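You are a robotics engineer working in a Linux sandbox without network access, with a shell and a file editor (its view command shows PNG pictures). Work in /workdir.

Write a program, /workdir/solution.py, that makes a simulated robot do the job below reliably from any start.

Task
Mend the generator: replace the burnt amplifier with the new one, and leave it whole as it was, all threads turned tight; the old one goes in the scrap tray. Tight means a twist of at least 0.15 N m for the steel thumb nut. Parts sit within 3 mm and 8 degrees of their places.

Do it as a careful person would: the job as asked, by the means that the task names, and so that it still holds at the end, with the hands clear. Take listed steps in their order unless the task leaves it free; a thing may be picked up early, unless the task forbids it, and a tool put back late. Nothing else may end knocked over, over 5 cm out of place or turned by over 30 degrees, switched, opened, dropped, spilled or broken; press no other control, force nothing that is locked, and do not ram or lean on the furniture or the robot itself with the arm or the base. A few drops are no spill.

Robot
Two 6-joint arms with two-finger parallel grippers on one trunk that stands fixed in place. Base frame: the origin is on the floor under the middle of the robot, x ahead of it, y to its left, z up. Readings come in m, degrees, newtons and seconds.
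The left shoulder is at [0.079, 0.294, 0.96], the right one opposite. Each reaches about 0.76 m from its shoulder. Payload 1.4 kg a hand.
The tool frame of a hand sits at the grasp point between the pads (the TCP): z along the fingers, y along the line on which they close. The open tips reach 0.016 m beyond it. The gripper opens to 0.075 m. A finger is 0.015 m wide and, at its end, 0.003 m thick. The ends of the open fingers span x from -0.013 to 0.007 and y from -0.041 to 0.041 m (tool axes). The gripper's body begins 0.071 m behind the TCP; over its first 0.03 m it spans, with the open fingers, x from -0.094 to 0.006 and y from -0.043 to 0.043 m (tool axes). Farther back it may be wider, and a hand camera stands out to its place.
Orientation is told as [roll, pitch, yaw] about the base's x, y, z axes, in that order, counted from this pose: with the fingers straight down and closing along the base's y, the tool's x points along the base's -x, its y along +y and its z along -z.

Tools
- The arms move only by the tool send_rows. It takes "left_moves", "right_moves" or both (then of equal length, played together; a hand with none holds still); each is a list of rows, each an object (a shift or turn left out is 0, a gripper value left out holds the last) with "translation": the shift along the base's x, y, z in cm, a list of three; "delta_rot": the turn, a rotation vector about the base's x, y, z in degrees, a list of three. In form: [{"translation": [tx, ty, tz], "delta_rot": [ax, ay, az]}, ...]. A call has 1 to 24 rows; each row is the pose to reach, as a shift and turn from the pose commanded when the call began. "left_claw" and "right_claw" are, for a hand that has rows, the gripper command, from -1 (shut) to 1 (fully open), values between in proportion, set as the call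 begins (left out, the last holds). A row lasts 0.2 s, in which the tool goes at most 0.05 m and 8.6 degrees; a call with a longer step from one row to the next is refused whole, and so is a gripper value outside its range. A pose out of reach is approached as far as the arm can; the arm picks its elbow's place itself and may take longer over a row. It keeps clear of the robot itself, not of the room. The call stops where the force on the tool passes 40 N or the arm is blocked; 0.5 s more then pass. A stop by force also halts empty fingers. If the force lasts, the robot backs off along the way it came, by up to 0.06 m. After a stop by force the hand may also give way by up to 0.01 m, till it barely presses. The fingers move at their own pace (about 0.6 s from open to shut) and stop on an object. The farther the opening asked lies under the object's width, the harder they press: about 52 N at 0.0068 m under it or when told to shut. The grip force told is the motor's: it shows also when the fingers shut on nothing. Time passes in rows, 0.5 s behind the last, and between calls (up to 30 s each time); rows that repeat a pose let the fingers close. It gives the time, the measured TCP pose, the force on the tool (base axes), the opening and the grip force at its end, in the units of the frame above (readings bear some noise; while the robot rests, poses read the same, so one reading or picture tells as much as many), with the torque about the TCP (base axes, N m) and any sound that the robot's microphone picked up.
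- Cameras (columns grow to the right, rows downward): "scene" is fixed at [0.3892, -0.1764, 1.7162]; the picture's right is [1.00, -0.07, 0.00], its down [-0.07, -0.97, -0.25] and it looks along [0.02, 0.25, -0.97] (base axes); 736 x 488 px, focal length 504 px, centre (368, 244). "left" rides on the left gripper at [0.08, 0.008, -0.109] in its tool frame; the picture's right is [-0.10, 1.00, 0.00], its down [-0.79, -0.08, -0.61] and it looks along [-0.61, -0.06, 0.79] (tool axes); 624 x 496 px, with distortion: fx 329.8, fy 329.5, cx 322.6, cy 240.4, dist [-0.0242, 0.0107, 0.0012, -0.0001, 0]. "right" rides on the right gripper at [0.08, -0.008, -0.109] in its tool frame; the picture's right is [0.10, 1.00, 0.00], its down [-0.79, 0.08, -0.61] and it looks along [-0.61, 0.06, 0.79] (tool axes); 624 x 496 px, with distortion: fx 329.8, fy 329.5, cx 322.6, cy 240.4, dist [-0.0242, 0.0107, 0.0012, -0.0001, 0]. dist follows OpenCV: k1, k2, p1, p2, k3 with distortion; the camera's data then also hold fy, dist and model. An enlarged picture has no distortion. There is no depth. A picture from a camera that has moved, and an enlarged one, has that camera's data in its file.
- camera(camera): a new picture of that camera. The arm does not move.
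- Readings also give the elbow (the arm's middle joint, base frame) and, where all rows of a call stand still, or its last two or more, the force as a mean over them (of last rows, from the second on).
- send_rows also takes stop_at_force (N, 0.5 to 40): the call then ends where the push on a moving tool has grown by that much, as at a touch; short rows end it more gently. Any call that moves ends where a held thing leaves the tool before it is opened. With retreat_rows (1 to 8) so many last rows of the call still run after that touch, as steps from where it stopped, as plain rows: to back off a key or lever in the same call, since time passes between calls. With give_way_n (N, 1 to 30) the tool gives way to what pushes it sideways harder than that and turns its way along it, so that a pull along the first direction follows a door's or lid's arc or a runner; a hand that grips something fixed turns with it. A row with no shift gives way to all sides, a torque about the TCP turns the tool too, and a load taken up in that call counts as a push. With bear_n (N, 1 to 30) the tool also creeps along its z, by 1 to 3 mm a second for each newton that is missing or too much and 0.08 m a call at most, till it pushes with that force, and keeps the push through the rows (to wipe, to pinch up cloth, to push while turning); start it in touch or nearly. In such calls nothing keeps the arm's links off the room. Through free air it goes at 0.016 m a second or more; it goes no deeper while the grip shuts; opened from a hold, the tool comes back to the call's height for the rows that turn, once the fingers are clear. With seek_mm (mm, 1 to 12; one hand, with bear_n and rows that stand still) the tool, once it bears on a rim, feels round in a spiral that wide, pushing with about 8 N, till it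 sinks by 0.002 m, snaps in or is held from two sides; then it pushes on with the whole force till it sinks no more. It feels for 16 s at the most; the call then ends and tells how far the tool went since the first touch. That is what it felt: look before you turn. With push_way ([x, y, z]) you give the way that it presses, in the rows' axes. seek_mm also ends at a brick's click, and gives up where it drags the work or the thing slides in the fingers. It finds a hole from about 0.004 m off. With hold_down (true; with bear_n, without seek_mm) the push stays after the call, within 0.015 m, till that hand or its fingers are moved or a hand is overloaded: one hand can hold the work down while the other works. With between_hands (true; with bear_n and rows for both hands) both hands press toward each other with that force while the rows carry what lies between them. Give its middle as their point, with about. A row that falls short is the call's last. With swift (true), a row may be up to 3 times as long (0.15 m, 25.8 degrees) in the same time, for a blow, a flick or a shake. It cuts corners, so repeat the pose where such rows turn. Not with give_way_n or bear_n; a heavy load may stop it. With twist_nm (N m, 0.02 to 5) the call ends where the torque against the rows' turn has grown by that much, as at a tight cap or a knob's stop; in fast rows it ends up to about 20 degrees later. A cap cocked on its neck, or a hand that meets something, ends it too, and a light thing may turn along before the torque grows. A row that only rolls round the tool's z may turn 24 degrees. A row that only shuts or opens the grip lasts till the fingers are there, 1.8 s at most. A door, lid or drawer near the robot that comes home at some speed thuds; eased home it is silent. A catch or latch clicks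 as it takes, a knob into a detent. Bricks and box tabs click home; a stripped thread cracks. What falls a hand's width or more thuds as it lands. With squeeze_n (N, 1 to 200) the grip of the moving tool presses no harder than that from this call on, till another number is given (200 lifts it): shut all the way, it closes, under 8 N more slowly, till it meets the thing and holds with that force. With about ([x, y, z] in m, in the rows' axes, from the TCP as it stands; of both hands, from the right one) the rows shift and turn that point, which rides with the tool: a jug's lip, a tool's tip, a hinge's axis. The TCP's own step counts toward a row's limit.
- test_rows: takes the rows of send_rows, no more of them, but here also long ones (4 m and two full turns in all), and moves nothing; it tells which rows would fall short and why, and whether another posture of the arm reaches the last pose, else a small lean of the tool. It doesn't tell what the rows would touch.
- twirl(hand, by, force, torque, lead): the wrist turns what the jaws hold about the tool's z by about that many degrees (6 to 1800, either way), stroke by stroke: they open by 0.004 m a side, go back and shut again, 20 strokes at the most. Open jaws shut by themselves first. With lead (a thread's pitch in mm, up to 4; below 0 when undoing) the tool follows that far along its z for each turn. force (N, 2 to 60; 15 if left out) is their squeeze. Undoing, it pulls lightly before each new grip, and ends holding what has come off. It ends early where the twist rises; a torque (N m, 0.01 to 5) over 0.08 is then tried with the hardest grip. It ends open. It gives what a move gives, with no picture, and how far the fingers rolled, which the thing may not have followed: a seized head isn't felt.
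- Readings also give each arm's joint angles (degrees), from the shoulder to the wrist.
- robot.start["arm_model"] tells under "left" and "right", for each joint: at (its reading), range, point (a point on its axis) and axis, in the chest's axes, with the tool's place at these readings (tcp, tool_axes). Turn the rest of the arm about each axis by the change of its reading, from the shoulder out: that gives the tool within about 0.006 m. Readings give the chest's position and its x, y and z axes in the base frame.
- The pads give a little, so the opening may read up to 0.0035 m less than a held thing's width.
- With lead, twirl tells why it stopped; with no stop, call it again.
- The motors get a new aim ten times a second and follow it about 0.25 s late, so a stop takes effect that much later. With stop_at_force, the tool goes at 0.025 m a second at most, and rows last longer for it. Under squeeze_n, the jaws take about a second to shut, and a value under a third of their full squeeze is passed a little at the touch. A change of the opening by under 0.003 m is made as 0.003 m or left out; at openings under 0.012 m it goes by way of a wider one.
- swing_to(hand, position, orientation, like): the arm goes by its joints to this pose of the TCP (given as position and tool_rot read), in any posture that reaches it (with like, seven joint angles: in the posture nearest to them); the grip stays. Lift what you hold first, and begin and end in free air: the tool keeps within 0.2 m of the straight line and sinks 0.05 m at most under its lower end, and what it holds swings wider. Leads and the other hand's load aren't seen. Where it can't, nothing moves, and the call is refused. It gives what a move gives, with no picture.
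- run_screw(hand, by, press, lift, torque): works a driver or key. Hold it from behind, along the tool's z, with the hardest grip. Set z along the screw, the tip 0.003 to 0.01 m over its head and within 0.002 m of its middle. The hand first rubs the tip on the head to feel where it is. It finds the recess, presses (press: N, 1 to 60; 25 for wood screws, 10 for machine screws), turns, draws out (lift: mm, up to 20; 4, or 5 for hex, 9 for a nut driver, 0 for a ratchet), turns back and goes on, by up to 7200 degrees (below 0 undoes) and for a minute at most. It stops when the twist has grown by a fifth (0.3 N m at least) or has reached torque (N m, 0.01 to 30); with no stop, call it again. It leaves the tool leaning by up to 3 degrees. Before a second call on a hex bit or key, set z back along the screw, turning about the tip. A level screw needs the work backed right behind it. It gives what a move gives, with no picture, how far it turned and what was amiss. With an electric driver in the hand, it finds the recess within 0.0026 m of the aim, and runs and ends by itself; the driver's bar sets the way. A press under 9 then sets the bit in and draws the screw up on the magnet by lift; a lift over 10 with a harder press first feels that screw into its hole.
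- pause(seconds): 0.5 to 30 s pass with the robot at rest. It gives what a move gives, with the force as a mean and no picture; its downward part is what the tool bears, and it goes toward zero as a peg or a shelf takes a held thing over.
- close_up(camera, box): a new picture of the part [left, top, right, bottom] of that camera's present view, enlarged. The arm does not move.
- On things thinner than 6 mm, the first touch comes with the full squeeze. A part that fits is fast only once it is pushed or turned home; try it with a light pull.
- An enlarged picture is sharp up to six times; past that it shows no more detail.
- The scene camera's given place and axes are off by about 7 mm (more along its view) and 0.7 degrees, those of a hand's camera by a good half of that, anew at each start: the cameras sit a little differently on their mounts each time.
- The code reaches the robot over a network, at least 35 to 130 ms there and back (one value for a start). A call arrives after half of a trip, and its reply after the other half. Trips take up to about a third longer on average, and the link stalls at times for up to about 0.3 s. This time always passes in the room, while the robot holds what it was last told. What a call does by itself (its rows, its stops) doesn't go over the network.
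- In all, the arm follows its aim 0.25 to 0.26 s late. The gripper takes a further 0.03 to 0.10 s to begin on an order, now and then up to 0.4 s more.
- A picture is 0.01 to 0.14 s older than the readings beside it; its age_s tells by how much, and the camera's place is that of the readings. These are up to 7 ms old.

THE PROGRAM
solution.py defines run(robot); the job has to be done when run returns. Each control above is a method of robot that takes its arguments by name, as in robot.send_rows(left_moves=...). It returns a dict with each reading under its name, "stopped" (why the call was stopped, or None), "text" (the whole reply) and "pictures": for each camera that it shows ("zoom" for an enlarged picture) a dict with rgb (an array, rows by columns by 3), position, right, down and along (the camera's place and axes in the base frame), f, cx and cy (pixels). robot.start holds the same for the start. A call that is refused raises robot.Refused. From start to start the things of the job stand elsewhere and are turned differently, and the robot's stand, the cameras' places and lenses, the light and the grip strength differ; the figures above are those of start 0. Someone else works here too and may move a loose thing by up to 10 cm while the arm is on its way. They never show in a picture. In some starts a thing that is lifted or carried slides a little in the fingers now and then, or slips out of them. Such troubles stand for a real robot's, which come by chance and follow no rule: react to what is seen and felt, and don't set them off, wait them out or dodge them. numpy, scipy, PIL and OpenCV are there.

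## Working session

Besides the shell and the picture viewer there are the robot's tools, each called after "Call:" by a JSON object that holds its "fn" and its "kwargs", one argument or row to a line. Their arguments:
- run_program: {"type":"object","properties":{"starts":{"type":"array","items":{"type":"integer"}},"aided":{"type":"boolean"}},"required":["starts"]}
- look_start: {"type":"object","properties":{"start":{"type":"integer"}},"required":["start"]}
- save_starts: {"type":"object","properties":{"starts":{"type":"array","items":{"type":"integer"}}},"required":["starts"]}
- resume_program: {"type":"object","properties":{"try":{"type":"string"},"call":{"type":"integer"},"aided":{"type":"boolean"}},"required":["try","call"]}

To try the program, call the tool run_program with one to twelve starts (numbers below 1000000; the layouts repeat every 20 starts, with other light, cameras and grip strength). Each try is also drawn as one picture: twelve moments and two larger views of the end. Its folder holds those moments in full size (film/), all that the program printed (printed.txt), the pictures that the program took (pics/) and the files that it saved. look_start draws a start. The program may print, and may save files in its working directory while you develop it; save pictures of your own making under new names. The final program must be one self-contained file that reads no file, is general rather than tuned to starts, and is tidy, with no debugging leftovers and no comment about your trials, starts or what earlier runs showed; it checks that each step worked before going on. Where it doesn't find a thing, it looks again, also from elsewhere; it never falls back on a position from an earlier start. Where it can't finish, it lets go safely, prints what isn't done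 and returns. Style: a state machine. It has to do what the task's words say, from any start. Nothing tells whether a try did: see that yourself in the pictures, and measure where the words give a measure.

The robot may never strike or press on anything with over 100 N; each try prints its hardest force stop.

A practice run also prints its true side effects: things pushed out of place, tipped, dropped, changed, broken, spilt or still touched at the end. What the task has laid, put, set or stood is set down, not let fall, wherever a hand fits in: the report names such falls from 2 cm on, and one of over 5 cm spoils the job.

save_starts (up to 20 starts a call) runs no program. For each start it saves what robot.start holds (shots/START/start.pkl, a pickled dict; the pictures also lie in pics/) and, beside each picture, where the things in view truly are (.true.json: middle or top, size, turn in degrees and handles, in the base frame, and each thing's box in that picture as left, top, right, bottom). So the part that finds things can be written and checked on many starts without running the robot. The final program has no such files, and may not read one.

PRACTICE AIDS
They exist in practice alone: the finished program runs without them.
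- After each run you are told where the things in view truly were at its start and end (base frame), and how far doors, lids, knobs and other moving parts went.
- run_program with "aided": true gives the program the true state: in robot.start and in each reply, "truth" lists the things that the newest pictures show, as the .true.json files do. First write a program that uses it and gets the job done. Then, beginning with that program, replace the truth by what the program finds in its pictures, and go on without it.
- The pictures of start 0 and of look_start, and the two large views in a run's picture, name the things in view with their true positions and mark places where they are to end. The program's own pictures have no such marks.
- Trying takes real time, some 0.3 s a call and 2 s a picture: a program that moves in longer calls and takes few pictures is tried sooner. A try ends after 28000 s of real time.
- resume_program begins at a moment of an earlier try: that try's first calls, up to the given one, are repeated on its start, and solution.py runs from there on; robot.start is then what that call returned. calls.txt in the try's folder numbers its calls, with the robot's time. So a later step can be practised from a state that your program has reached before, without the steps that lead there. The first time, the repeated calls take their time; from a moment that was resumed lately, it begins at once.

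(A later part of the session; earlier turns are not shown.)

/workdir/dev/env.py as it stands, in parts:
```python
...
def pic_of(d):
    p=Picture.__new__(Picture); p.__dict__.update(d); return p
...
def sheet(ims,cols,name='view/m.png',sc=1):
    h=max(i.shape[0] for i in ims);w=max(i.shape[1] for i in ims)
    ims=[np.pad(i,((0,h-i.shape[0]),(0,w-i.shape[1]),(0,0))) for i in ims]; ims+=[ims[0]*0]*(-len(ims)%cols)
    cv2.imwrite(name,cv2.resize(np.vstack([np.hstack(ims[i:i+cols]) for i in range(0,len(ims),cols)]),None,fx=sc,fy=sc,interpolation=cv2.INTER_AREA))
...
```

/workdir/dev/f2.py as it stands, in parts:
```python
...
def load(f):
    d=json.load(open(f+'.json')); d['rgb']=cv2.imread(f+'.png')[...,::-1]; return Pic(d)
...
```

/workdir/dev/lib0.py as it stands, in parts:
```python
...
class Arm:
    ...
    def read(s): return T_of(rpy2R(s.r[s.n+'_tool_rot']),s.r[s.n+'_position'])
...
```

```bash
cd /workdir && cat > dev/lay.py <<'E'
import json,numpy as np
for s in range(20):
    T=json.load(open(f'shots/{s}/pics/000_scene.true.json'))['things']
    d={}
    for t in T:
        if 'centre' in t: d.setdefault(t['name'],t)
    b=d['repair work board']; c=np.array(b['centre'][:2])*1000-20*np.array([.707,.707])
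    o=f'{s:2d} case {c.round()}'
    for n in('amplifier','scrap tray'):
        if n in d:
            p=np.array(d[n]['centre'][:2])*1000; q=p-c
            o+=f" | {n[:5]} {p.round()} G({(q[0]-q[1])*.707:4.0f},{(q[0]+q[1])*.707:4.0f}) yaw {d[n]['yaw']:5.0f} dL {np.hypot(*(p-(60,300))):.0f} dR {np.hypot(*(p-(60,-300))):.0f}"
        else: o+=f' | {n} ?'
    print(o)
E
python3 dev/lay.py
```

```text
 0 case [407.  89.] | ampli [575.  26.] G( 163,  74) yaw  -145 dL 583 dR 610 | scrap [ 557. -109.] G( 246, -34) yaw    26 dL 644 dR 532
 1 case [371. 124.] | ampli [327. 243.] G(-115,  53) yaw   -16 dL 273 dR 605 | scrap [540.  59.] G( 165,  74) yaw    30 dL 537 dR 599
 2 case [336.  89.] | ampli [ 431. -111.] G( 209, -74) yaw    12 dL 554 dR 416 | scrap [488.  24.] G( 153,  62) yaw  -161 dL 509 dR 537
 3 case [477. 159.] | ampli [472.  28.] G(  89, -96) yaw    95 dL 494 dR 527 | scrap tray ?
 4 case [477. 159.] | ampli [482.  32.] G(  93, -86) yaw    95 dL 500 dR 537 | scrap [611. 100.] G( 136,  53) yaw    43 dL 586 dR 681
 5 case [407.  18.] | ampli [ 464. -147.] G( 157, -76) yaw   -36 dL 603 dR 432 | scrap [ 615. -134.] G( 255,  40) yaw   -45 dL 705 dR 579
 6 case [477.  18.] | ampli [ 474. -141.] G( 110,-114) yaw  -130 dL 605 dR 443 | scrap [ 615. -181.] G( 238, -43) yaw    86 dL 734 dR 568
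 7 case [371. 195.] | ampli [523. 108.] G( 169,  46) yaw    36 dL 501 dR 617 | scrap [580.  42.] G( 256,  40) yaw   -45 dL 580 dR 622
 8 case [442. 195.] | ampli [533. -35.] G( 227, -98) yaw   170 dL 580 dR 542 | scrap [603.  53.] G( 214,  14) yaw   167 dL 597 dR 648
 9 case [371.  53.] | ampli [526.  48.] G( 113, 106) yaw    97 dL 530 dR 582 | scrap [ 440. -181.] G( 214,-116) yaw  -161 dL 613 dR 398
10 case [407.  18.] | ampli [537.  67.] G(  57, 127) yaw   171 dL 531 dR 602 | scrap [ 615. -134.] G( 255,  40) yaw   -45 dL 705 dR 579
11 case [477. 159.] | ampli [450. 311.] G(-127,  89) yaw   -22 dL 390 dR 725 | scrap tray ?
12 case [407.  89.] | ampli [547.  11.] G( 154,  44) yaw   -57 dL 566 dR 578 | scrap [ 566. -117.] G( 258, -33) yaw  -155 dL 656 dR 538
13 case [442. 124.] | ampli [313. 110.] G( -81,-101) yaw    93 dL 316 dR 482 | scrap [651. -28.] G( 255,  40) yaw   -45 dL 676 dR 651
14 case [301. 124.] | ampli [430. -61.] G( 222, -39) yaw   115 dL 517 dR 440 | scrap [472.  87.] G( 147,  95) yaw  -119 dL 464 dR 565
15 case [407.  89.] | ampli [543. 113.] G(  79, 113) yaw   109 dL 518 dR 635 | scrap [615. -64.] G( 255,  39) yaw   -45 dL 664 dR 603
16 case [477.  18.] | ampli [431. 157.] G(-131,  66) yaw   -30 dL 398 dR 589 | scrap [635. -41.] G( 153,  70) yaw   176 dL 669 dR 631
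17 case [301. 124.] | ampli [351. 216.] G( -30, 101) yaw   -50 dL 303 dR 592 | scrap [337. -87.] G( 175,-124) yaw   -61 dL 476 dR 349
18 case [407.  89.] | ampli [506. 140.] G(  34, 106) yaw  -153 dL 474 dR 627 | scrap [615. -64.] G( 255,  39) yaw   -45 dL 664 dR 603
19 case [407.  89.] | ampli [266.  81.] G( -94,-105) yaw   150 dL 301 dR 433 | scrap [615. -64.] G( 255,  39) yaw   -45 dL 664 dR 603
```

```bash
cd /workdir && cat > dev/v1.py <<'E'
exec(open('/workdir/dev/env.py').read())
ims=[]
for s in (2,5,14,16):
    P=pickle.load(open(f'runs/015_start{s}/pics.pkl','rb'))
    p=pic_of([d for n,d,T in P if n=='scene'][0]); ims.append(p.image[...,::-1].astype(np.uint8))
for s in (3,6,11,17,13):
    ims.append(cv2.imread(f'shots/{s}/pics/000_scene.png'))
sheet(ims,3,sc=.8)
E
python3 dev/v1.py
```

```text
(no output)
```

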